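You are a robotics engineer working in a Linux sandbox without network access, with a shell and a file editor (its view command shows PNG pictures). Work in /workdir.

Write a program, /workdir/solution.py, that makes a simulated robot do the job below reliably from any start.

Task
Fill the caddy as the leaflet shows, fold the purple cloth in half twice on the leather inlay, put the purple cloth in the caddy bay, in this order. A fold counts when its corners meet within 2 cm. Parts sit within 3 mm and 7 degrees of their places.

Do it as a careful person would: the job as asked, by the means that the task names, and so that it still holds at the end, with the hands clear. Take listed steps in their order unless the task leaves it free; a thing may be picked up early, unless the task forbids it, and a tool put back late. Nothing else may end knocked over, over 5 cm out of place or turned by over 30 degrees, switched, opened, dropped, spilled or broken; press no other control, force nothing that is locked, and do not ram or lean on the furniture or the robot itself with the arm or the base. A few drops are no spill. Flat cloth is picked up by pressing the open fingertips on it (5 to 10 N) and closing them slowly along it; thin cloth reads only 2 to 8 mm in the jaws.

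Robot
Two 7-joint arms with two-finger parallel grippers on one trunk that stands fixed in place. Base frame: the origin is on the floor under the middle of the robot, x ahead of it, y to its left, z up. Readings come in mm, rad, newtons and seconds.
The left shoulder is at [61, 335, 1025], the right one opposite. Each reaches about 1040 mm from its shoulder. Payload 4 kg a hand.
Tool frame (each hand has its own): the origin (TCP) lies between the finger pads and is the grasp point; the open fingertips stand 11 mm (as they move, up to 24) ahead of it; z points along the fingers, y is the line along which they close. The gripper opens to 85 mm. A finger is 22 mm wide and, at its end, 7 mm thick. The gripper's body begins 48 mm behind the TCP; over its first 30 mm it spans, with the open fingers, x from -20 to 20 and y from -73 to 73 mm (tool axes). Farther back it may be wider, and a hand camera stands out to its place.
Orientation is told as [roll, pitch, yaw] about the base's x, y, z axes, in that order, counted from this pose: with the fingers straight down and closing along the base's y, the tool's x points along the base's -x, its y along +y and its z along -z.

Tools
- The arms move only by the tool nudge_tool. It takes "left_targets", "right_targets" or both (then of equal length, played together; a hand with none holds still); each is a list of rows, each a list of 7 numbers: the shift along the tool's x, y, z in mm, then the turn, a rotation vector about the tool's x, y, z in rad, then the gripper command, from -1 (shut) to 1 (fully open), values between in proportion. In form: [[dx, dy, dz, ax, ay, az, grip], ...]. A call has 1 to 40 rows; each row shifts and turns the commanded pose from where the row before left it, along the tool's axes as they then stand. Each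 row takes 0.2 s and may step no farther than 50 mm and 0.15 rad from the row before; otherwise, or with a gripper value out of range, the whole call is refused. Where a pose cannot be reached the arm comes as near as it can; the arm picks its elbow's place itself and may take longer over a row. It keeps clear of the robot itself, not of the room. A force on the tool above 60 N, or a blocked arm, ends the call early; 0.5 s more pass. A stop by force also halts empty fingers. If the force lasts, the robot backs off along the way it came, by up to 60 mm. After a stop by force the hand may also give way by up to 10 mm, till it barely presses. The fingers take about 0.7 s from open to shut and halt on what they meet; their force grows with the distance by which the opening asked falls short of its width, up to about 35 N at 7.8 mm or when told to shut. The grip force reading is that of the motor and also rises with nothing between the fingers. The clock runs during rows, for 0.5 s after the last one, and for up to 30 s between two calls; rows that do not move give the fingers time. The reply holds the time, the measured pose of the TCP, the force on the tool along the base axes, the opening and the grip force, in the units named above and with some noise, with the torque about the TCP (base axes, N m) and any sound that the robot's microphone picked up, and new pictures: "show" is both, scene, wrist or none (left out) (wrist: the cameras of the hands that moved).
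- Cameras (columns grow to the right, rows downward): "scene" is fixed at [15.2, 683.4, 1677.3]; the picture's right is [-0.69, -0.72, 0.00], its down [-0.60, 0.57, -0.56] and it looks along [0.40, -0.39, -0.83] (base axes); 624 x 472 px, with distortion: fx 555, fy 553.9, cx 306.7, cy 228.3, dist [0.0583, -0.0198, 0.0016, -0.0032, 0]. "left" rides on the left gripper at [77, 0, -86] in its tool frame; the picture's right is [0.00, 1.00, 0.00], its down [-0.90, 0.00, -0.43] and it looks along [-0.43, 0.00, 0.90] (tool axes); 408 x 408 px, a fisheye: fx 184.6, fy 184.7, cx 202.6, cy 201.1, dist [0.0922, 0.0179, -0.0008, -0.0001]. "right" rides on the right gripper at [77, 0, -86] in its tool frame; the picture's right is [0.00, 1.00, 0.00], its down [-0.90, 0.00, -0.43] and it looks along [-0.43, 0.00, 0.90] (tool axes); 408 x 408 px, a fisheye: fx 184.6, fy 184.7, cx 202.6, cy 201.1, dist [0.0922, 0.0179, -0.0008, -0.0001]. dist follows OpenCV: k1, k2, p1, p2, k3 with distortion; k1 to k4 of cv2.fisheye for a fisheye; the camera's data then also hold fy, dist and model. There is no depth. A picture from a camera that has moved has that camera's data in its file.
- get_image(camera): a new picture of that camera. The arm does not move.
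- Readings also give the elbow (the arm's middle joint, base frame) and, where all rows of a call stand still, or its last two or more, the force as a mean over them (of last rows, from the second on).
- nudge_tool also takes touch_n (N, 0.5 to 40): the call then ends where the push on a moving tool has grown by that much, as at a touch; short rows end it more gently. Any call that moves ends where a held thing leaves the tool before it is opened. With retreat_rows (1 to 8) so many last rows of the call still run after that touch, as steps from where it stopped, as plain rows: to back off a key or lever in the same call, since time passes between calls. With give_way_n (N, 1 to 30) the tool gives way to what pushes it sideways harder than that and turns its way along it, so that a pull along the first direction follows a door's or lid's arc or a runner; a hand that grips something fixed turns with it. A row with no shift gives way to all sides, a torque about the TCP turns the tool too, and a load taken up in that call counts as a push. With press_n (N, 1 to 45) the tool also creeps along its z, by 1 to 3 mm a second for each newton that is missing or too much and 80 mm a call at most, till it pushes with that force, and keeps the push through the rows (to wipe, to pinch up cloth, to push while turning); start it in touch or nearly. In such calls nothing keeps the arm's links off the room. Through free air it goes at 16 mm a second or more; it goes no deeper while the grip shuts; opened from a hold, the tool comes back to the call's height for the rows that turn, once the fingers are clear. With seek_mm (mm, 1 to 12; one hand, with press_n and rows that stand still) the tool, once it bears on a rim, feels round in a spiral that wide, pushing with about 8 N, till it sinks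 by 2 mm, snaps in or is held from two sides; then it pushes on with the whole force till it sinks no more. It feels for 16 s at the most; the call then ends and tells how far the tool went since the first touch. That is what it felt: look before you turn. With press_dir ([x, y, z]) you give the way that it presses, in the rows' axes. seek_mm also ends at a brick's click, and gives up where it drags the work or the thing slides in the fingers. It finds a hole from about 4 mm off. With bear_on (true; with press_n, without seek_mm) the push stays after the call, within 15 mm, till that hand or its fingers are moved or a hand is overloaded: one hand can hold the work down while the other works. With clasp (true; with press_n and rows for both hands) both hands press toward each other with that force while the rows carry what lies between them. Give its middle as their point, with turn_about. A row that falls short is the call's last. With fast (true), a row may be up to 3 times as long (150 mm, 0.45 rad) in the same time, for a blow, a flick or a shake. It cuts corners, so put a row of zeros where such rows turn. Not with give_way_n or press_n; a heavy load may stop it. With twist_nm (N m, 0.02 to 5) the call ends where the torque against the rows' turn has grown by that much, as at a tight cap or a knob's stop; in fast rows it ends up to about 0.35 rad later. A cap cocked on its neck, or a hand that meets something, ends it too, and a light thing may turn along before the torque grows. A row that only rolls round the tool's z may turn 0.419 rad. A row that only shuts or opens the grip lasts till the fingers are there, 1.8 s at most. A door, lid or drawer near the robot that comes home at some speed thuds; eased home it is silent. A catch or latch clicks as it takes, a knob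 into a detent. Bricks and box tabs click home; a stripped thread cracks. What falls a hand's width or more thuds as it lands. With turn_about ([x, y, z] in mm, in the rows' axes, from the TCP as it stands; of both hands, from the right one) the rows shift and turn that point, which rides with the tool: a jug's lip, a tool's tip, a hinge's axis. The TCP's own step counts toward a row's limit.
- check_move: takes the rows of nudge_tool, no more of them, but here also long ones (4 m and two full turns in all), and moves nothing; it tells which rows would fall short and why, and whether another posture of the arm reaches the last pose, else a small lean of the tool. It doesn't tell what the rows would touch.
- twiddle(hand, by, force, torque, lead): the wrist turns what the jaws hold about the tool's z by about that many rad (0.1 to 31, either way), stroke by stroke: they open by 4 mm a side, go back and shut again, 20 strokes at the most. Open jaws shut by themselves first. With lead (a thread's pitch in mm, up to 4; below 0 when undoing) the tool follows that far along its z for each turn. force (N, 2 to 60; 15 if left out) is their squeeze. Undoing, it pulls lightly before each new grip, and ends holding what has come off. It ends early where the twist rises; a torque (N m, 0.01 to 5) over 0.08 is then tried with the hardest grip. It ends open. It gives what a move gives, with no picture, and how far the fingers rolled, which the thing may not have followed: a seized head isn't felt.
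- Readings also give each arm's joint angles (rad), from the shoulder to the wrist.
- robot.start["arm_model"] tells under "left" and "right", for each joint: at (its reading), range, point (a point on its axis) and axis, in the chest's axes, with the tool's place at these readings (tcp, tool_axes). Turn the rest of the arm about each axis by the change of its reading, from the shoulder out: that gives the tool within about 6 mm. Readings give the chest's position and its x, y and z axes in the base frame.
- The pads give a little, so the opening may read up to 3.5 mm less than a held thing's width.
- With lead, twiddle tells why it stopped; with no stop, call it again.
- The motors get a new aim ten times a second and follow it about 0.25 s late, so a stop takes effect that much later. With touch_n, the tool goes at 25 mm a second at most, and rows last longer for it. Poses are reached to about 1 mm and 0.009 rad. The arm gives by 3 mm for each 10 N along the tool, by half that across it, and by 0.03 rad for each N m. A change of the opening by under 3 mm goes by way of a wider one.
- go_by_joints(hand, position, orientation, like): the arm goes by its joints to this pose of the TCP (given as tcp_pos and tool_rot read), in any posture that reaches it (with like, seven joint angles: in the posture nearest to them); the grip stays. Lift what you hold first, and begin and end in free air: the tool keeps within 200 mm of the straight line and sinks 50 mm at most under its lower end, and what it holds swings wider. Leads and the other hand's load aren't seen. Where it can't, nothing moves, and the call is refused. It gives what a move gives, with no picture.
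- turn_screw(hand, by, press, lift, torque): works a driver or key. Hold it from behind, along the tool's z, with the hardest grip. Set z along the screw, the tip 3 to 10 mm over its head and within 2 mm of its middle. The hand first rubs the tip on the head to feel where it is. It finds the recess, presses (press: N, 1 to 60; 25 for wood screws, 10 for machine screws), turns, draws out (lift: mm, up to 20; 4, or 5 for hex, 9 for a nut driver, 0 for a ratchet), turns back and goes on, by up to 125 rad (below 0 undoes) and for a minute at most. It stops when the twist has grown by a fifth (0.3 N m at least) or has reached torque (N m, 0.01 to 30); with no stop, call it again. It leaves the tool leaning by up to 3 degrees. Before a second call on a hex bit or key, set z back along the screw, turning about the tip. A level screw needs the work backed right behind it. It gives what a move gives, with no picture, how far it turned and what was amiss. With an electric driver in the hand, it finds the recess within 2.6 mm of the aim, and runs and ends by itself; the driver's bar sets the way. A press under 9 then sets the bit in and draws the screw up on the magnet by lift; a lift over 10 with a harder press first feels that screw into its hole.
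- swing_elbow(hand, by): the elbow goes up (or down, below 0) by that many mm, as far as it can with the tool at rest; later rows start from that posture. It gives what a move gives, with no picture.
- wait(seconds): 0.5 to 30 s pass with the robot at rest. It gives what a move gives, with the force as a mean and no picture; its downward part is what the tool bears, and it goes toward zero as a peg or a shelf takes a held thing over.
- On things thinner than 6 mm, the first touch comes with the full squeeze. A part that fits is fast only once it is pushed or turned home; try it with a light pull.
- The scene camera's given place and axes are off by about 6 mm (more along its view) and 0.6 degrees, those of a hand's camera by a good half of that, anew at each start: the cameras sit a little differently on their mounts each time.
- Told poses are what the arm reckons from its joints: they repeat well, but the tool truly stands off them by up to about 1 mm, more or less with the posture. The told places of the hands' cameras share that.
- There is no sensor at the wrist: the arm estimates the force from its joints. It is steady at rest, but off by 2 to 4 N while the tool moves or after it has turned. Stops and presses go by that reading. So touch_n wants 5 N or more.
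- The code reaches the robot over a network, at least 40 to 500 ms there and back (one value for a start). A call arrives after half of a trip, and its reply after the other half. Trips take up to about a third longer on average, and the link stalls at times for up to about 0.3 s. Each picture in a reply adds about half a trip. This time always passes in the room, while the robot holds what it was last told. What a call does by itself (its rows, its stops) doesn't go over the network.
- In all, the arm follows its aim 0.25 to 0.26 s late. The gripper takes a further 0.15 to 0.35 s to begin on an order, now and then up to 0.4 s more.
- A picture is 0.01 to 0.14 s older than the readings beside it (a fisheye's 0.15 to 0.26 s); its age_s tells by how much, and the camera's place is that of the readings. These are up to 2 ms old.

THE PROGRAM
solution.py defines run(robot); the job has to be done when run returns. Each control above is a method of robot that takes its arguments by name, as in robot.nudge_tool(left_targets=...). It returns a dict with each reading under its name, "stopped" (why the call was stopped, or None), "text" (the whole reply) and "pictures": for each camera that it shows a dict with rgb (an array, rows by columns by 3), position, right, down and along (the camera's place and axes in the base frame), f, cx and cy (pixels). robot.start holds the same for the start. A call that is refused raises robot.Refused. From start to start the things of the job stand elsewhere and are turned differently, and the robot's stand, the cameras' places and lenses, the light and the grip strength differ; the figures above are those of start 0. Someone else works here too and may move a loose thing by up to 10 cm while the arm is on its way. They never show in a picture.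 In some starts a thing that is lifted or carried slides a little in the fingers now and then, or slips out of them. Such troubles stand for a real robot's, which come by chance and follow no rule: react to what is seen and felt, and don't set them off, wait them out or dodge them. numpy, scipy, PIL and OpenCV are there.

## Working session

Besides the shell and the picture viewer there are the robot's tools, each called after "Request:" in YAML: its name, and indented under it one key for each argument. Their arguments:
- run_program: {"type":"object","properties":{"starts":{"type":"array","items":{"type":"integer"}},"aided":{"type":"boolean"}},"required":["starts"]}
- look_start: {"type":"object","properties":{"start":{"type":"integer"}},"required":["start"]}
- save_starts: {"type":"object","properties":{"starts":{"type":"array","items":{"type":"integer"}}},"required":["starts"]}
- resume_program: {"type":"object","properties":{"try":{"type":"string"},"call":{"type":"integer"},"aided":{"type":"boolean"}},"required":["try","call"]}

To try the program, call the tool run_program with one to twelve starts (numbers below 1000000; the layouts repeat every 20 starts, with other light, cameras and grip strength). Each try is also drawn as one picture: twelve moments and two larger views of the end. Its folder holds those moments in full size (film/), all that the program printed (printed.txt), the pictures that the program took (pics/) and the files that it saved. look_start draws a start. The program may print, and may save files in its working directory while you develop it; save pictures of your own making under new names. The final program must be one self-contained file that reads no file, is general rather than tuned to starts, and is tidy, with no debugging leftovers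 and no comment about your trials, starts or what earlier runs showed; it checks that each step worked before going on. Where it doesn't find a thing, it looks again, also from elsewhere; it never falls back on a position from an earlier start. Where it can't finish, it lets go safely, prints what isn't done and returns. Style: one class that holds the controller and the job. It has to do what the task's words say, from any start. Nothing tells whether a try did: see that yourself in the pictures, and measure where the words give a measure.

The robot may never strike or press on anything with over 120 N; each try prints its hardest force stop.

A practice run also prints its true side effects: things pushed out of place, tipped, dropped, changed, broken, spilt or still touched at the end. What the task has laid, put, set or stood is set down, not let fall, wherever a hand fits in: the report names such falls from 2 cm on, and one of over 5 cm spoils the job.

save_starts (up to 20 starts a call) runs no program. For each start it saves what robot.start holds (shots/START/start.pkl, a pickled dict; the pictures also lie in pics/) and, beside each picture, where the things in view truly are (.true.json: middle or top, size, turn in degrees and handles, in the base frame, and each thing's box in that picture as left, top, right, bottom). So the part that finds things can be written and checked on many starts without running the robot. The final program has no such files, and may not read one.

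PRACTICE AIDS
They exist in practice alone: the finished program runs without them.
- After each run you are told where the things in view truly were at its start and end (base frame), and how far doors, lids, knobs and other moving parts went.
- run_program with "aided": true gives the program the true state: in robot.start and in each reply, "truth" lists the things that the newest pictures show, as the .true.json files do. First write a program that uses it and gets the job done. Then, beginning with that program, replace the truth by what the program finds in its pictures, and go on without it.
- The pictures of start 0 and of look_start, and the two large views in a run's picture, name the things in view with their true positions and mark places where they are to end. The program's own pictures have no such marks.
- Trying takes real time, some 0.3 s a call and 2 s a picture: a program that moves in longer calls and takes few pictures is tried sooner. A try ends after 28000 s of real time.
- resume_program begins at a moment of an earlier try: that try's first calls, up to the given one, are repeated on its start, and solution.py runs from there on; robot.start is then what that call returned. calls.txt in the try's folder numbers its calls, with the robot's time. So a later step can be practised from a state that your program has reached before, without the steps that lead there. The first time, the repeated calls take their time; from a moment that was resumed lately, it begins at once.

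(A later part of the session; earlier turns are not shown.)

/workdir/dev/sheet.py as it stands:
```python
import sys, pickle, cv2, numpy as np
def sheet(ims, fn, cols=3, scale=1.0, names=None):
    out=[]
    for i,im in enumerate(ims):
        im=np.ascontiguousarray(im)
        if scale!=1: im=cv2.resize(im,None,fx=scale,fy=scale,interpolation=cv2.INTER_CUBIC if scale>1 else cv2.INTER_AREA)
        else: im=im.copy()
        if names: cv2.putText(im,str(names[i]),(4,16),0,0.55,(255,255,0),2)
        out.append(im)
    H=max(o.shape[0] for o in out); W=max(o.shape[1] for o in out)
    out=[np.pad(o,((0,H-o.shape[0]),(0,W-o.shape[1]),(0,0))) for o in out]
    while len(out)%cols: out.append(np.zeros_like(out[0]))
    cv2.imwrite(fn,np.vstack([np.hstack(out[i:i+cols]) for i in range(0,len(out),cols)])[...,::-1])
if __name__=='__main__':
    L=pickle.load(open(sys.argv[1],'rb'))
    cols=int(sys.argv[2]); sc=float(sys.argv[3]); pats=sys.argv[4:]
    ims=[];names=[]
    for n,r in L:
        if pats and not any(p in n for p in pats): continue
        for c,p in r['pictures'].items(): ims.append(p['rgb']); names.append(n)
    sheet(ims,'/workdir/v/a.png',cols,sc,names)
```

```bash
cd /workdir; cat src/e_parts.py
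```

```text
    # ------------------------------------------------------------ finding things

    def survey(self):
        """Finds the inlay, the leaflet and the caddy from high up, and calibrates the camera on the caddy."""
        self.move({hand: [raised(self.aim[hand], HOME[hand][2] - self.aim[hand][2])] for hand in HANDS})
        for hand in reversed(HANDS):
            self.ease_arm(hand, HOME[hand])
        view, views = self.look([450, 170, 1060, -10, 25, 0]), []
        self.cast = np.median(view.tone[view.clear > 0, :2], 0) - ROOM_HUE
        for stations in (((450, 170), (420, -90), (450, 430)), ((380, 480), (560, 400), (580, 150), (520, -60))):
            views += [self.look([x, y, 1060, self.bearing('left', [x, y, 0]) / 2, 25, 0]) for x, y in stations]
            found = [find_inlay(views), find_leaflet(views),
                     find_caddy(views, PARTS, WORK_MIDDLE, WORK_HALF, np.arange(0, 360, 3.0))]
            if min(score for _, score in found) > 0.35:
                break
        else:
            raise Trouble('the inlay, the leaflet or the caddy is not in sight')
        self.inlay, self.leaflet, self.caddy = (spot for spot, _ in found)
        self.leaflet_points = leaflet_points(self.leaflet)
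        holes = placed(self.caddy, [96, 0, 0])
        views += [self.look(camera_over(holes + [0, aside, 0], CLEAR_Z, [heading, tilt, 0]))
                  for aside, heading, tilt in ((-30, -70, 0), (0, 0, 10), (30, 70, 0))]
        self.find_holes(views[-2])
        for _ in range(2):
            self.caddy, self.mount, _ = fit_caddy(views[-3:] + views[:3:2], self.caddy, PARTS, self.mount)
        for view in views:
            view.remount(self.mount)
        self.inlay, self.leaflet = find_inlay(views)[0], find_leaflet(views[:-3])[0]
        self.leaflet_points = leaflet_points(self.leaflet)

    def find_holes(self, view):
        """Finds the caddy anew, near where it was, and fits it to its free holes."""
        for back in (0, 60, 120):
            if back:
                view = self.look(camera_over(placed(self.caddy, [90 - back, 0, 0]), CLEAR_Z + back, [0, 15, 0]))
            spot, score = find_caddy([view], self.waiting, self.caddy, 130, self.caddy[3] + np.arange(-45, 46, 2.0))
            if score > 0.25:
                self.caddy = spot
                if self.waiting:
                    self.caddy = fit_caddy([view], spot, self.waiting)[0]
                return
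        raise Trouble('the caddy is not in sight')

    def hole(self, part):
        return placed(self.caddy, [*part.hole[:2], 0])

    def on_table(self, points):
        """Which points lie where a loose part may be: on the table or in the bay, and not under the leaflet."""
        on_leaflet, on_caddy = ((points - spot[:3]) @ yawed(spot[3]) for spot in (self.leaflet, self.caddy))
        return ((points[..., 0] > self.inlay[0] - INLAY_SIDE / 2 - 35)
                & ((on_leaflet[..., 0] < -5) | (abs(on_leaflet[..., 1]) > LEAFLET_WIDTH / 2))
                & ((abs(on_caddy[..., :2]) > CADDY_SIZE / 2 + 6).any(-1)
                   | (abs(on_caddy[..., :2] - BAY_MIDDLE) < BAY_SIZE / 2 - 7).all(-1)))

    def search(self, views, parts, grid):
        """Notes where the parts are, standing or else lying, so that no two share a place."""
        for part in parts:
            self.seen.pop(part, None)
        for lying in (False, True):
            missing = [part for part in parts if part not in self.seen or self.seen[part].score < 0.4]
            allowed = self.on_table(grid)
            for other in set(self.seen) - set(missing):
                allowed &= norm((grid - middle_of(other, self.seen[other]))[..., :2]) > other.width / 2 + 5
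            found = [(part, self.seen.pop(part)) for part in missing if part in self.seen]
            found += [(part, sighting) for part in missing for sighting in sightings(views, part, grid, allowed, lying)]
            for part, sighting in sorted(found, key=lambda pair: -pair[1].score):
                taken = any(norm((middle_of(other, there) - middle_of(part, sighting))[:2]) < 22
                            for other, there in self.seen.items())
                if sighting.score > 0.17 and part not in self.seen and not taken:
                    self.seen[part] = sighting

    def scan(self, thorough=False):
        """Looks over the table for all the waiting parts, and once more from elsewhere if one is missing."""
        grid = level_grid(WORK_MIDDLE + 2 * UP, WORK_HALF, 4.0)
        views, (x, y) = [], self.inlay[:2]
        rounds = ([(-140, -30), (-140, -200), (-140, -370), (70, -370), (70, -200), (70, -30)],
                  [(40, 150), (-40, 300), (-140, 150), (-40, -110), (-40, -450), (170, -300)])
        for stations in rounds:
            for ahead, aside in stations:
                point = np.array([max(x + ahead, 300), y + aside, CLEAR_Z + 50])
                poses = poses_at(point, [self.bearing('left', point) * 0.6], range(0, 60, 10))
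                costs = self.awkwardness('left', poses, FULL_OPENING, self.leaflet_points, 50)
                best = (costs + abs(poses[:, 4] - 20 * (ahead > 0)) / 100).argmin()
                if costs[best] < 10:
                    views.append(self.look(poses[best]))
            self.search(views, self.waiting, grid)
            if sum(seen.score > 0.35 for seen in self.seen.values()) == len(self.waiting) and not thorough:
                break

    def obstacles(self, but):
        """Points on the leaflet and on all the parts but one."""
        loose = [hull_points(part, seen.foot, seen.axis) for part, seen in self.seen.items() if part != but]
        stowed = [hull_points(part, self.hole(part) - HOLE_DEPTH * UP) for part in PARTS if part not in self.waiting]
        return np.vstack([self.leaflet_points, *loose, *stowed])

    def locate(self, part):
        """Looks at a part closely from two sides; gives those views."""
        for _ in range(3):
            if part not in self.seen:
                break
            middle = middle_of(part, self.seen[part])
            views, bearing = [], self.bearing('left', middle)
            for side in (1, -1):
                station = middle + 85 * toward(bearing + side * 120)
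                poses = np.array([camera_over(station, CLEAR_Z, [bearing + turn, tilt, 0])
                                  for turn in (0, -40, 40) for tilt in range(0, 60, 10)])
                costs = self.awkwardness('left', poses, FULL_OPENING, self.leaflet_points, 40)
                views.append(self.look(poses[(costs + np.arange(len(poses)) / 20).argmin()]))
            self.seen[part] = fit_part(views, part, *self.seen[part][:2], 10.0)
            if self.seen[part].score < 0.22:
                self.search(views, [part], level_grid(np.r_[middle[:2], TABLE_Z + 2], 130, 4.0))
            if part in self.seen and norm(middle_of(part, self.seen[part]) - middle) < 20:
                return views
        raise Trouble(f'the {part.name} is not where it was')

    # ------------------------------------------------------------ filling the caddy

    def best_hold(self, part, poses, opening, extra=0.0):
        """The easiest of the poses at which the fingers may come down round a part or leave it."""
        obstacles = self.obstacles(part)
        costs = np.max([self.awkwardness('left', raised(poses, up), opening, obstacles) for up in (0, 30, 70)], 0)
        best = (costs + extra).argmin()
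        if costs[best] >= 10:
            raise Trouble(f'there is no room for the hand at the {part.name}')
        return poses[best]

    def check_hold(self, part):
        if abs(self.width('left') - part.width + 1) > 3.5:
            raise Trouble(f'the {part.name} is not in the fingers')

    def grasp_pose(self, part, opening):
        seen = self.seen[part]
        if seen.axis[2] < 0.5:
            return self.best_hold(part, self.lying_grasps(part, seen), opening)
        headings = self.bearing('left', seen.foot) + np.arange(-120, 121, 15)
        poses = poses_at(seen.foot + part.grip_at * UP, headings, range(0, 70, 10))
        poses[:, 2] += poses[:, 4] / 12
        return self.best_hold(part, poses, opening, poses[:, 4] / 40 + abs(poses[:, 3] - headings.mean() / 2) / 200)

    def grasp(self, part):
        """Takes a part and lifts it, after a last look from right above it."""
        opening = min(part.width + 24, FULL_OPENING)
        for leeway in (3.5, 8):
            views = self.locate(part)
            seen, goal = self.seen[part], self.grasp_pose(part, opening)
            self.travel('left', np.r_[raised(goal, CLEAR_Z - 15 - goal[2]), opening])
            views.append(self.look())
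            check = fit_part(views[-1:], part, seen.foot, seen.axis)
            if check.score > 0.4 / leeway and norm((check.foot - seen.foot)[:2]) < leeway:
                break
        else:
            raise Trouble(f'the {part.name} has moved')
        self.seen[part] = fit_part(views, part, seen.foot, seen.axis, 3.0)
        goal[:2] += (middle_of(part, self.seen[part]) - middle_of(part, seen))[:2]
        if self.feel('left', goal, 6) and self.pose('left')[2] > goal[2] + 4:
            raise Trouble(f'the fingers met something at the {part.name}')
        self.settle({'left': goal})
        self.set_jaws(['left'], 0, rest=4)
        self.check_hold(part)
        seen, offset = self.seen[part], self.pose('left')[:3] - self.seen[part].foot
        turn = 90 * np.sign(seen.axis @ toward(goal[3])) * (seen.axis[2] < 0.5)
        forward = toward(goal[3]) if turn == 0 else -np.sign(turn) * UP
        self.held = Hold(part, goal[4] + turn, offset @ forward, offset @ seen.axis)
        self.go('left', raised(goal, self.carry_height() - goal[2]), step=25)
        self.check_hold(part)

    def lying_grasps(self, part, seen):
        """Grasps from which a quarter turn of the wrist stands a lying part up."""
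        point, poses = seen.foot + seen.axis * (part.height - 18), []
        for turn, tilts in ((0, (-25, -15)), (180, (55, 65))):
            for tilt in tilts:
                angles = [self.facing('left', point, azimuth(seen.axis) + turn), tilt, 0]
                lowest = tips_at(np.r_[point[:2], seen.foot[2] - part.width / 2 + 3], angles, part.width)
                poses.append(lowest if lowest[2] > point[2] else np.r_[point, angles])
        return np.array(poses)

    def carry_height(self):
        return max(CLEAR_Z - 15, TABLE_Z + 95 + self.held.up)

    def holding_at(self, foot, headings):
        """The poses that hold the part upright with its foot at a point."""
        poses = poses_at(foot + self.held.up * UP, headings, [self.held.tilt])
        poses[:, :3] += self.held.ahead * toward(poses[:, 3])
        return poses

    def release(self):
        """Opens the fingers a little and draws them up and off the part."""
        part, self.held = self.held.part, None
        self.set_jaws(['left'], part.width + 9)
        pose = self.aim['left']
        self.go('left', raised(pose, 40), np.r_[raised(pose, CLEAR_Z - pose[2]), FULL_OPENING], step=25)

    def set_down(self):
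        """Stands the held part on a free place of the inlay."""
        part = self.held.part
        feet = placed(self.inlay, level_grid(np.zeros(3), 120, 60).reshape(-1, 3))
        feet = feet[norm((feet[:, None] - self.obstacles(part))[..., :2]).min(1) > 60]
        poses = np.vstack([self.holding_at(foot, self.bearing('left', foot) + np.arange(-120, 121, 30)) for foot in feet])
        away = norm((poses - self.aim['left'])[:, :2]) / 1500 + abs(poses[:, 3] - self.aim['left'][3]) / 400
        goal = self.best_hold(part, poses, FULL_OPENING, away + norm((poses[:, :3] - self.inlay[:3])[:, :2]) / 400)
        self.travel('left', raised(goal, self.carry_height() - goal[2]), step=30)
        self.go('left', raised(goal, 15), step=20)
        self.feel('left', raised(goal, -15), 6)
        self.seen[part] = Sighting(np.r_[goal[:2], TABLE_Z], UP, 1.0, 0.0)
        self.release()

    def insert(self):
        """Sinks the held part into its hole; tells whether it went in."""
        part = self.held.part
        headings = self.bearing('left', self.hole(part)) + np.arange(-105, 106, 15)
        poses = self.holding_at(self.hole(part) - HOLE_DEPTH * UP, headings)
        angles = self.best_hold(part, poses, part.width + 9, abs(headings - self.aim['left'][3]) / 300)[3:]
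        for _ in range(3):
            behind = self.hole(part) - (77 + angles[1] / 2) * toward(angles[0])
            self.travel('left', np.r_[behind[:2], self.carry_height(), angles], step=30)
            view = self.look()
            self.check_hold(part)
            spot, _, share = fit_caddy([view], self.caddy, [part])
            if share > 0.6 and norm(spot[:2] - self.caddy[:2]) < 3:
                break
            self.find_holes(view)
        else:
            raise Trouble(f'the hole of the {part.name} is not clear')
        self.caddy = spot
        rim = self.holding_at(self.hole(part), angles[:1])[0]
        self.go('left', raised(rim, self.carry_height() - rim[2]), raised(rim, 10), step=20)
        self.settle({'left': raised(rim, 10)})
        self.feel('left', raised(rim, -HOLE_DEPTH - 8))
        if self.pose('left')[2] > rim[2] - 15:
            down = [float(x) for x in -UP @ tool_axes(rim)]
            self.move({'left': [self.aim['left']]}, rest=2, press_n=10, seek_mm=6, press_dir=down)
        self.check_hold(part)
        if self.pose('left')[2] > rim[2] - 12:
            self.go('left', raised(rim, self.carry_height() - rim[2]), step=20)
            return False
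        self.release()
        return True

    def is_stowed(self, part, views):
        foot = self.hole(part) - HOLE_DEPTH * UP
        seen = fit_part(views, part, foot, UP, 3.0)
        return seen.contrast > 4 and norm((seen.foot - foot)[:2]) < 3

    def stow(self, part):
        """One go at bringing a part into its hole. A part that lies or is held askew is stood up for the next go."""
        self.grasp(part)
        if not -10 < self.held.tilt < 45 or not self.insert():
            self.set_down()
            return
        self.waiting.remove(part)
        del self.seen[part]

    def recover(self):
        """Frees the left hand after trouble: what it still holds is set down."""
        if self.held and self.width('left') > self.held.part.width - 5:
            self.set_down()
        self.held, pose = None, self.aim['left']
        self.set_jaws(['left'], min(FULL_OPENING, self.width('left') + 12))
        self.move({'left': [raised(pose, max(0, CLEAR_Z - pose[2]))]}, step=25)
        self.set_jaws(['left'], FULL_OPENING)
        self.ease_arm('left', HOME['left'])

    def fill_caddy(self):
        self.scan()
        troubles = 0
        for _ in range(4 * len(PARTS)):
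            if not self.waiting:
                return
            try:
                self.stow(self.waiting[0])
                if self.reply['left_joint angles'][5] < 0.2:
                    self.ease_arm('left', HOME['left'])
            except Trouble as trouble:
                troubles += 1
                print(f'Looking again: {trouble}.')
                self.recover()
                if troubles == 8:
                    break
                self.scan(thorough=troubles > 2)
        raise Trouble('not all parts went in')
```

```bash
cd /workdir; cat dev/cl.py; echo ------; cat dev/e23.py; echo -----; cat dev/e22.py; cat dev/lib.py; ls runs | tail -20
```

```text
H2 = ('left', 'right')
def unit(v): return v / np.linalg.norm(v)
def v3(p, z=0.0): return np.array([p[0], p[1], z], float)
def frame(cam_dir, tilt=0.0):
    """fingers down, camera toward cam_dir; tilt > 0 raises the camera"""
    return tool(np.degrees(np.arctan2(-cam_dir[1], -cam_dir[0])), tilt)
def turn(axis, deg): return Rot.from_rotvec(unit(np.asarray(axis, float)) * np.radians(deg)).as_matrix()
def tip(w): return 10.3 + 57.15 * (np.sqrt(1 - ((w / 2 - 5) / 57.15) ** 2) - 0.7546) if w < 84 else 11.0
def at(P, R, w=0):
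    """TCP that puts the lowest edge of the fingertips at height P[2], their middle over P"""
    p = np.array(P, float) - R[:, 2] * tip(w); p[2] += 10 * abs(R[2, 0]) + (w / 2 + 6) * abs(R[2, 1]); return p
def pinch(c, hs, w, n=7, rows=8):
    c.play({h: [(None, None, G(w))] * 6 + [(None, None, G(x)) for x in np.linspace(w - 3.1, 0, rows)] + [(None, None, -1)] * 3 for h in hs}, press_n=n, show='wrist')
def corners(c):
    for t in c.last['truth']:
        if t['name'] == 'purple cloth': return np.array(t['own_corners'])
    return np.array(c.T['purple cloth']['own_corners'])
def spread(C): return max(np.linalg.norm(a - b) for a in C for b in C)
def wide_pinch(c, hs, w, n=9, rows=None):
    c.play({h: [(None, None, G(w))] * 6 + [(None, None, G(x)) for x in np.linspace(w - 3.1, 0, rows or int(w / 3.7))] + [(None, None, -1)] * 3 for h in hs}, press_n=n, show='wrist')
------
def run(robot):
    c = Ctl(robot); LEAN = 10
    c.img('left', 'a'); C = np.array(c.T['purple cloth']['own_corners'])[:, :2]
    for k, (W, n, ir, il, off) in enumerate(TRIALS):
        e = unit(C[0] + C[3] - C[1] - C[2]); u = np.array([e[1], -e[0]]); m = C.mean(0)
        m = m + u * (((C[2] + C[3]) / 2 - m) @ u) + e * off
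        R = {'left': frame(u, -LEAN), 'right': frame(-u, -LEAN)}
        P = {'right': m + u * ir, 'left': m + u * il}
        c.play({h: [(at(v3(P[h], 790), R[h], W), R[h], G(W)), (at(v3(P[h], 746), R[h], W), R[h])] for h in H2}, still=2)
        c.play({h: [(c.cmd[h][0] + at(v3(P[h], 744), R[h], W) - c.pose(h)[0], None)] for h in H2}, still=1)
        wide_pinch(c, H2, W, n=n)
        def rep(tag):
            T = {h: (c.pose(h)[0] + c.pose(h)[1][:, 2] * tip(0))[:2] for h in H2}; D = corners(c)[:, :2] - T['right']
            say(tag, 'w', c.last['right_grip_width'], c.last['left_grip_width'], 'off %.1f %.1f' % tuple((T[h] - m) @ e for h in H2[::-1]), 'along', (D @ e).round().astype(int), 'across', (D @ u).round().astype(int)); return T
        T = rep('%d W%d n%d %d/%d %+d pinch' % (k, W, n, ir, il, off))
        T = {h: T[h] + u * (1 if h == 'right' else -1) for h in H2}
        c.play({h: [(at(v3(T[h], 781), R[h]), R[h])] for h in H2}, step=12, still=1, show='wrist'); rep('                       lift')
        c.play({h: [(at(v3(T[h], 747), R[h]), R[h])] for h in H2}, step=8)
        c.play({h: [(None, None, -1)] * 3 + [(None, None, G(x)) for x in np.linspace(8, 84, 18)] + [(None, None, 1)] * 2 for h in H2}, press_n=4)
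        c.play({h: [(c.cmd[h][0] + [0, 0, 50], None)] for h in H2}, step=20, show='wrist'); C = corners(c)[:, :2]
        say('                       flat', C.astype(int).tolist())
-----
def run(robot):
    c = Ctl(robot); W = 64
    ux = np.array([1., 0]); LEAN = 10
    R = {'left': frame(ux, -LEAN), 'right': frame(-ux, -LEAN)}
    P = {'right': np.array([413., 235]), 'left': np.array([500., 235])}
    c.play({h: [(at(v3(P[h], 820), R[h], W), R[h], G(W)), (at(v3(P[h], 744), R[h], W), R[h])] for h in H2}, still=3)
    wide_pinch(c, H2, W, n=12); c.st('pinch', H2)
    P = {h: (c.pose(h)[0] + R[h][:, 2] * tip(0))[:2] + ux * (1.5 if h == 'right' else -1.5) for h in H2}
    def go(tag, pts, step=15, still=0):
        pts = [tuple(p) + (0,) for p in pts]
        c.play({h: [(at(v3([P[h][0], p[0]], 741 + p[1]), turn([1, 0, 0], p[2]) @ R[h]), turn([1, 0, 0], p[2]) @ R[h]) for p in pts] for h in H2}, step=step, show='wrist' if tag else None, still=still)
        if tag:
            C = corners(c); p, Q = c.pose('right'); T = p + Q[:, 2] * tip(0)
            say(tag, (C - T).round().astype(int).tolist(), 'len', np.linalg.norm(C - T, axis=1), 'spread %.0f' % spread(C), c.last['right_grip_width'], c.last['left_grip_width'], 'reach' in c.last['text'], c.last['left_contact_force'][2], c.last['right_contact_force'][2]); c.log.append((tag, c.last))
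    go('hang', [(235, 135)], still=3)
    def lay(tag, y0, d, pts, step=15):
        go('', [(y0, 135, pts[0][2])], still=3)
        go(tag, [(y0 + d * p[0], p[1], -d * p[2]) for p in pts], step)
        go('', [(y0 + d * (pts[-1][0] - 40), 100, 20)])
    base = [(0, 122), (20, 108), (70, 90), (115, 63), (145, 32), (170, 13), (185, 5)]
    mk = lambda rolls, end=5: [(s, max(z, end), a) for (s, z), a in zip(base, rolls)]
    lay('r0', 300, -1, mk([0] * 7))
    lay('r35', 300, -1, mk([10, 15, 25, 35, 35, 35, 35]))
    lay('r50', 300, -1, mk([10, 20, 35, 50, 50, 50, 50]))
    lay('r50early', 300, -1, mk([50] * 7))
    lay('r60', 300, -1, mk([20, 30, 45, 60, 60, 60, 60], 12))
    lay('r35h', 300, -1, mk([10, 15, 25, 35, 35, 35, 35], 14))
    lay('r50b', 300, -1, mk([10, 20, 35, 50, 50, 50, 50]))
    go('hang', [(235, 135)], still=3)
    c.dump()
import sys,pickle,glob,os,time
sys.path.insert(0,'/workdir/dev')
exec(''.join(open(f).read() for f in sorted(glob.glob('/workdir/src/[abc]_*.py'))))
from sheet import sheet
np.set_printoptions(suppress=True,precision=2,linewidth=200)
RUNS=['026_start1']+['027_start%d'%i for i in (2,3,4,5,6,8,9,10)]
def load(r): return pickle.load(open('/workdir/runs/%s/log.pkl'%r,'rb'))
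def tfoot(T,n): return np.array(T[n]['centre'][:2]+[T[n]['foot_top_z'][0]],float)

import functools
@functools.cache
def castof(run):
    st=pickle.load(open('/workdir/runs/%s/state.pkl'%run,'rb'))
    if 'cast' in st: return st['cast']
    v=View(load(run)[1][1],np.zeros(7),np.zeros(2)); return np.median(v.tone[v.clear>0,:2],0)-ROOM_HUE
027_start5
027_start6
027_start8
027_start9
028_start31
029_start31
030_start31
031_start133
031_start134
031_start135
031_start136
031_start137
031_start138
032_start133
033_start133
033_start135
033_start138
033_start139
033_start140
033_start147
```

View /workdir/start0/pics/000_scene.png

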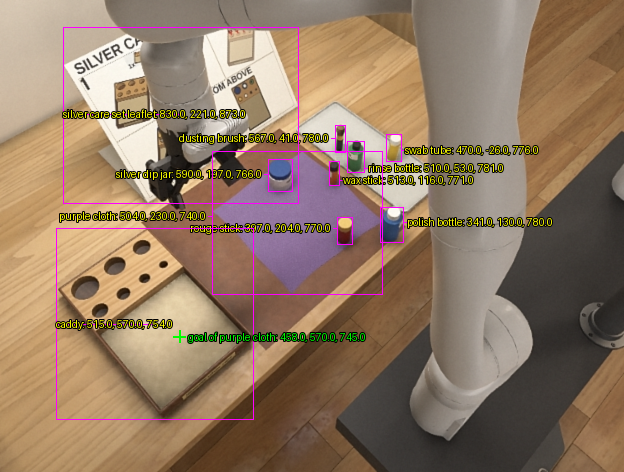

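```bash
cd /workdir; for n in 17 18 19 20 21; do echo "--- e$n"; cat dev/e$n.py; done; ls runs | head -40; ls runs/033_start133
```

```text
--- e17
def run(robot):
    c = Ctl(robot); W = 56; ROLL = 30
    C = np.array(c.T['purple cloth']['own_corners'])[:, :2]
    e = unit(C[0] + C[3] - C[1] - C[2]); u = np.array([e[1], -e[0]]); m = C.mean(0)
    LEAN = 10
    R = {'left': frame(u, -LEAN), 'right': frame(-u, -LEAN)}
    P = {'right': m + u * 13, 'left': m + u * 108}
    c.move('left', [(at(v3(P['left'] + u * 30, 860), R['left']), R['left'], G(W))])
    c.move('right', [([380, -100, 950], tool(200), G(W)), ([330, 50, 900], tool(300)), (at(v3(P['right'] - u * 30, 860), R['right']), R['right'])])
    c.play({h: [(at(v3(P[h], 790), R[h], W), R[h], G(W)), (at(v3(P[h], 744), R[h], W), R[h])] for h in H2}, still=3, show='wrist'); c.st('over', H2)
    pinch(c, H2, W, n=9, rows=15); c.st('pinch', H2)
    P = {h: (c.pose(h)[0] + R[h][:, 2] * tip(0))[:2] + u * (1.5 if h == 'right' else -1.5) for h in H2}
    def go(tag, pts, step=15):
        c.play({h: [(at(v3(P[h] - e * s - u * (30 if s else 0), 741 + z), turn(v3(u), a) @ R[h]), turn(v3(u), a) @ R[h]) for s, z, a in pts] for h in H2}, step=step, show='wrist'); c.st(tag, H2)
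    go('l1', [(0, 100, 0), (-20, 130, 0), (-30, 135, 0), (-30, 135, 0), (-30, 135, 0)]); go('l2', [(-30, 120, 0), (-10, 105, 0)])
    go('d1', [(30, 86, 0), (70, 60, ROLL / 2)]); go('d2', [(105, 28, ROLL), (130, 10, ROLL), (140, 5, ROLL)])
    c.play({h: [(None, None, G(20))] for h in H2}, still=3, show='wrist'); c.st('open', H2)
    c.play({h: [(c.cmd[h][0] - v3(e) * 25 + [0, 0, 25], None), (c.cmd[h][0] - v3(e) * 40 + [0, 0, 70], None)] for h in H2}, step=12, show='wrist'); c.st('back', H2)
    c.move('right', [([330, 100, 900], None), ([380, -150, 950], tool(270))])
    c.move('left', [([450, 260, 860], tool(-179, 10), 1)], show='wrist'); c.st('end')
    c.dump()
--- e18
def run(robot):
    c = Ctl(robot)
    C = np.array([[379, 362], [370, 113], [622, 102], [630, 351]], float)
    u = unit(C[0] + C[1] - C[2] - C[3]); e = unit(C[3] - C[2]); out = {'left': e, 'right': -e}; m = C.mean(0) + 3.5 * u
    W = 44; IN_E = 10
    R = {'left': frame(e, 0), 'right': frame(-e, 0)}
    P = {h: m + out[h] * (125 - IN_E) for h in H2}
    c.play({'left': [([550, 400, 900], R['left'])], 'right': [([500, -100, 950], R['right'])]})
    c.play({h: [(at(v3(P[h], 800), R[h], W), R[h], G(W)), (at(v3(P[h], 743), R[h], W), R[h])] for h in H2}, still=3)
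    pinch(c, H2, W, n=9, rows=12); c.st('pinch', H2)
    c.play({h: [(at(v3(P[h], 841), R[h]), R[h])] for h in H2}, step=15)
    ey = np.array([0, 1.]); ux = np.array([1., 0]); R = {'left': frame(ey, 0), 'right': frame(-ey, 0)}
    P = {'left': np.array([510, 235 + 114.]), 'right': np.array([510, 235 - 114.])}
    def go(tag, pts, step=15):
        c.play({h: [(at(v3(P[h] + ux * (s - 60), 741 + z), R[h]), R[h]) for s, z in pts] for h in H2}, step=step, show='wrist'); c.st(tag, H2)
    go('l2', [(0, 125), (-110, 122), (-110, 122), (-100, 115)])
    go('d2', [(-50, 92), (-10, 65), (25, 32), (50, 12), (60, 5)])
    c.play({h: [(None, None, G(30))] for h in H2}, still=3)
    c.play({h: [(c.cmd[h][0] + [0, 0, 100], None)] for h in H2}, step=15, show='wrist'); c.st('back', H2)
    LEAN = 10; W = 44
    R = {'left': frame(ux, -LEAN), 'right': frame(-ux, -LEAN)}
    c.move('left', [([560, 200, 880], R['left'], G(W))])
    c.move('right', [([450, 50, 900], tool(180), G(W)), ([400, 100, 900], tool(270)), ([380, 140, 880], R['right'])], show='both'); c.st('end', H2)
    c.dump()
--- e19
def run(robot):
    c = Ctl(robot); W = 44; D = 32
    ux = np.array([1., 0]); LEAN = 10
    R = {'left': frame(ux, -LEAN), 'right': frame(-ux, -LEAN)}
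    P = {'right': np.array([411., 110.5 + D]), 'left': np.array([508., 110.5 + D])}
    c.play({h: [(at(v3(P[h], 790), R[h], W), R[h], G(W)), (at(v3(P[h], 744), R[h], W), R[h])] for h in H2}, still=3, show='wrist'); c.st('over', H2)
    pinch(c, H2, W, n=9, rows=12); c.st('pinch', H2)
    P = {h: (c.pose(h)[0] + R[h][:, 2] * tip(0))[:2] + ux * (1.5 if h == 'right' else -1.5) for h in H2}
    def go(tag, pts, step=12):
        c.play({h: [(at(v3(P[h] + [0, s], 741 + z), R[h]), R[h]) for s, z in pts] for h in H2}, step=step, show='wrist'); c.st(tag, H2)
    go('l1', [(8, 25), (33, 48), (72, 55)])
    go('d1', [(103, 45), (126, 22)]); go('d2', [(137, 7)])
    c.play({h: [(None, None, G(20))] for h in H2}, still=3, show='wrist'); c.st('open', H2)
    c.play({h: [(c.cmd[h][0] + [0, 5, 25], None), (c.cmd[h][0] + [0, 5, 70], None)] for h in H2}, step=12, show='wrist'); c.st('back', H2)
    c.move('right', [([330, 100, 900], None), ([380, -150, 950], tool(270))])
    c.move('left', [([450, 260, 860], tool(-179, 10), 1)], show='wrist'); c.st('end')
    c.dump()
--- e20
def run(robot):
    c = Ctl(robot); W = 64; A0 = -25
    c.move('right', [([330, 50, 900], None), ([380, -150, 950], tool(270))])
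    fr = lambda a: frame([0, -1], a)
    P = np.array([452., 110.5 + 17])
    c.move('left', [(at(v3(P, 850), fr(A0), W), fr(A0), G(W)), (at(v3(P, 744), fr(A0), W), fr(A0))], still=3, show='wrist'); c.st('over')
    c.play({'left': [(None, None, G(W))] * 6 + [(None, None, G(x)) for x in np.linspace(W - 3.1, 0, 17)] + [(None, None, -1)] * 3}, press_n=9, press_dir=[float(x) for x in fr(A0).T @ [0, 0, -1]], show='wrist'); c.st('pinch')
    def go(tag, pts, step=12):
        c.move('left', [(at(v3([P[0], y], 741 + z), fr(a)), fr(a)) for y, z, a in pts], step=step, show='wrist'); c.st(tag)
    go('l1', [(135, 30, -20), (170, 70, -5), (235, 85, 20)])
    go('d1', [(290, 65, 45), (325, 30, 60)]); go('d2', [(338, 10, 62)])
    c.move('left', [(None, None, G(40))], still=3, show='wrist'); c.st('open')
    p, Q = c.cmd['left']
    c.move('left', [(p + [0, 25, 12], None), (p + [0, 50, 70], None)], step=12, show='wrist'); c.st('back')
    c.move('left', [([450, 260, 860], tool(-179, 10), 1)], show='wrist'); c.st('end')
    c.dump()
--- e21
def run(robot):
    c = Ctl(robot); W = 50
    ux = np.array([1., 0]); LEAN = 10
    R = {'left': frame(ux, -LEAN), 'right': frame(-ux, -LEAN)}
    P = {'right': np.array([413., 235]), 'left': np.array([505., 235])}
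    c.play({h: [(at(v3(P[h], 820), R[h], W), R[h], G(W)), (at(v3(P[h], 744), R[h], W), R[h])] for h in H2}, still=3)
    wide_pinch(c, H2, W); c.st('pinch', H2)
    P = {h: (c.pose(h)[0] + R[h][:, 2] * tip(0))[:2] + ux * (1.5 if h == 'right' else -1.5) for h in H2}
    def go(tag, pts, step=15, still=0):
        pts = [tuple(p) + (0,) for p in pts]
        c.play({h: [(at(v3([P[h][0], p[0]], 741 + p[1]), turn([1, 0, 0], p[2]) @ R[h]), turn([1, 0, 0], p[2]) @ R[h]) for p in pts] for h in H2}, step=step, show='wrist' if tag else None, still=still)
        if tag:
            C = corners(c); T = v3([P['right'][0], pts[-1][0]], 741 + pts[-1][1])
            say(tag, (C - T).round().astype(int).tolist(), 'len', np.linalg.norm(C - T, axis=1), 'spread %.0f' % spread(C), c.last['right_grip_width'], c.last['left_grip_width'], 'reach' in c.last['text']); c.log.append((tag, c.last))
    go('hang', [(235, 135)], still=3)
    def lay(tag, y0, d, pts, step=15):
        go('', [(y0, 135)], still=3)
        go(tag, [(y0 + d * p[0], p[1], -d * (p[2] if len(p) > 2 else 0)) for p in pts], step)
        go('', [(y0 + d * (pts[-1][0] - 40), 100)])
    A = [(0, 122), (10, 112), (60, 90), (100, 63), (135, 32), (160, 13), (170, 7)]
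    lay('std-', 290, -1, A)
    lay('std+', 120, 1, A)
    lay('fast-', 290, -1, A, 45)
    lay('roll-', 290, -1, [(0, 122), (10, 112), (60, 90, 10), (100, 63, 20), (135, 32, 30), (160, 13, 35), (170, 7, 35)])
    lay('shallow-', 310, -1, [(0, 122), (20, 110), (80, 98), (130, 75), (160, 40), (180, 15), (190, 7)])
    lay('low-', 310, -1, [(0, 122), (10, 112), (40, 90), (80, 50), (110, 15), (120, 7), (190, 7)])
    lay('mid-', 310, -1, [(0, 122), (10, 112), (40, 90), (80, 50), (100, 30), (170, 30), (190, 7)])
    go('hang', [(235, 135)], still=3)
    c.dump()
002_start0
003_start0
003_start12
003_start7
004_start0
005_start0
006_start0
007_start0
008_start0
009_start0
010_start0
011_start0
012_start0
013_start0
014_start0
015_start0
016_start0
017_start0
018_start0
019_start0
020_start0
021_start0
022_start0
023_start0
024_start0
025_start0
026_start1
026_start2
027_start10
027_start2
027_start3
027_start4
027_start5
027_start6
027_start8
027_start9
028_start31
029_start31
030_start31
031_start133
calls.txt
film
film.png
log.pkl
notes.txt
pics
printed.txt
snap.pkl
solution.py
state.pkl
```

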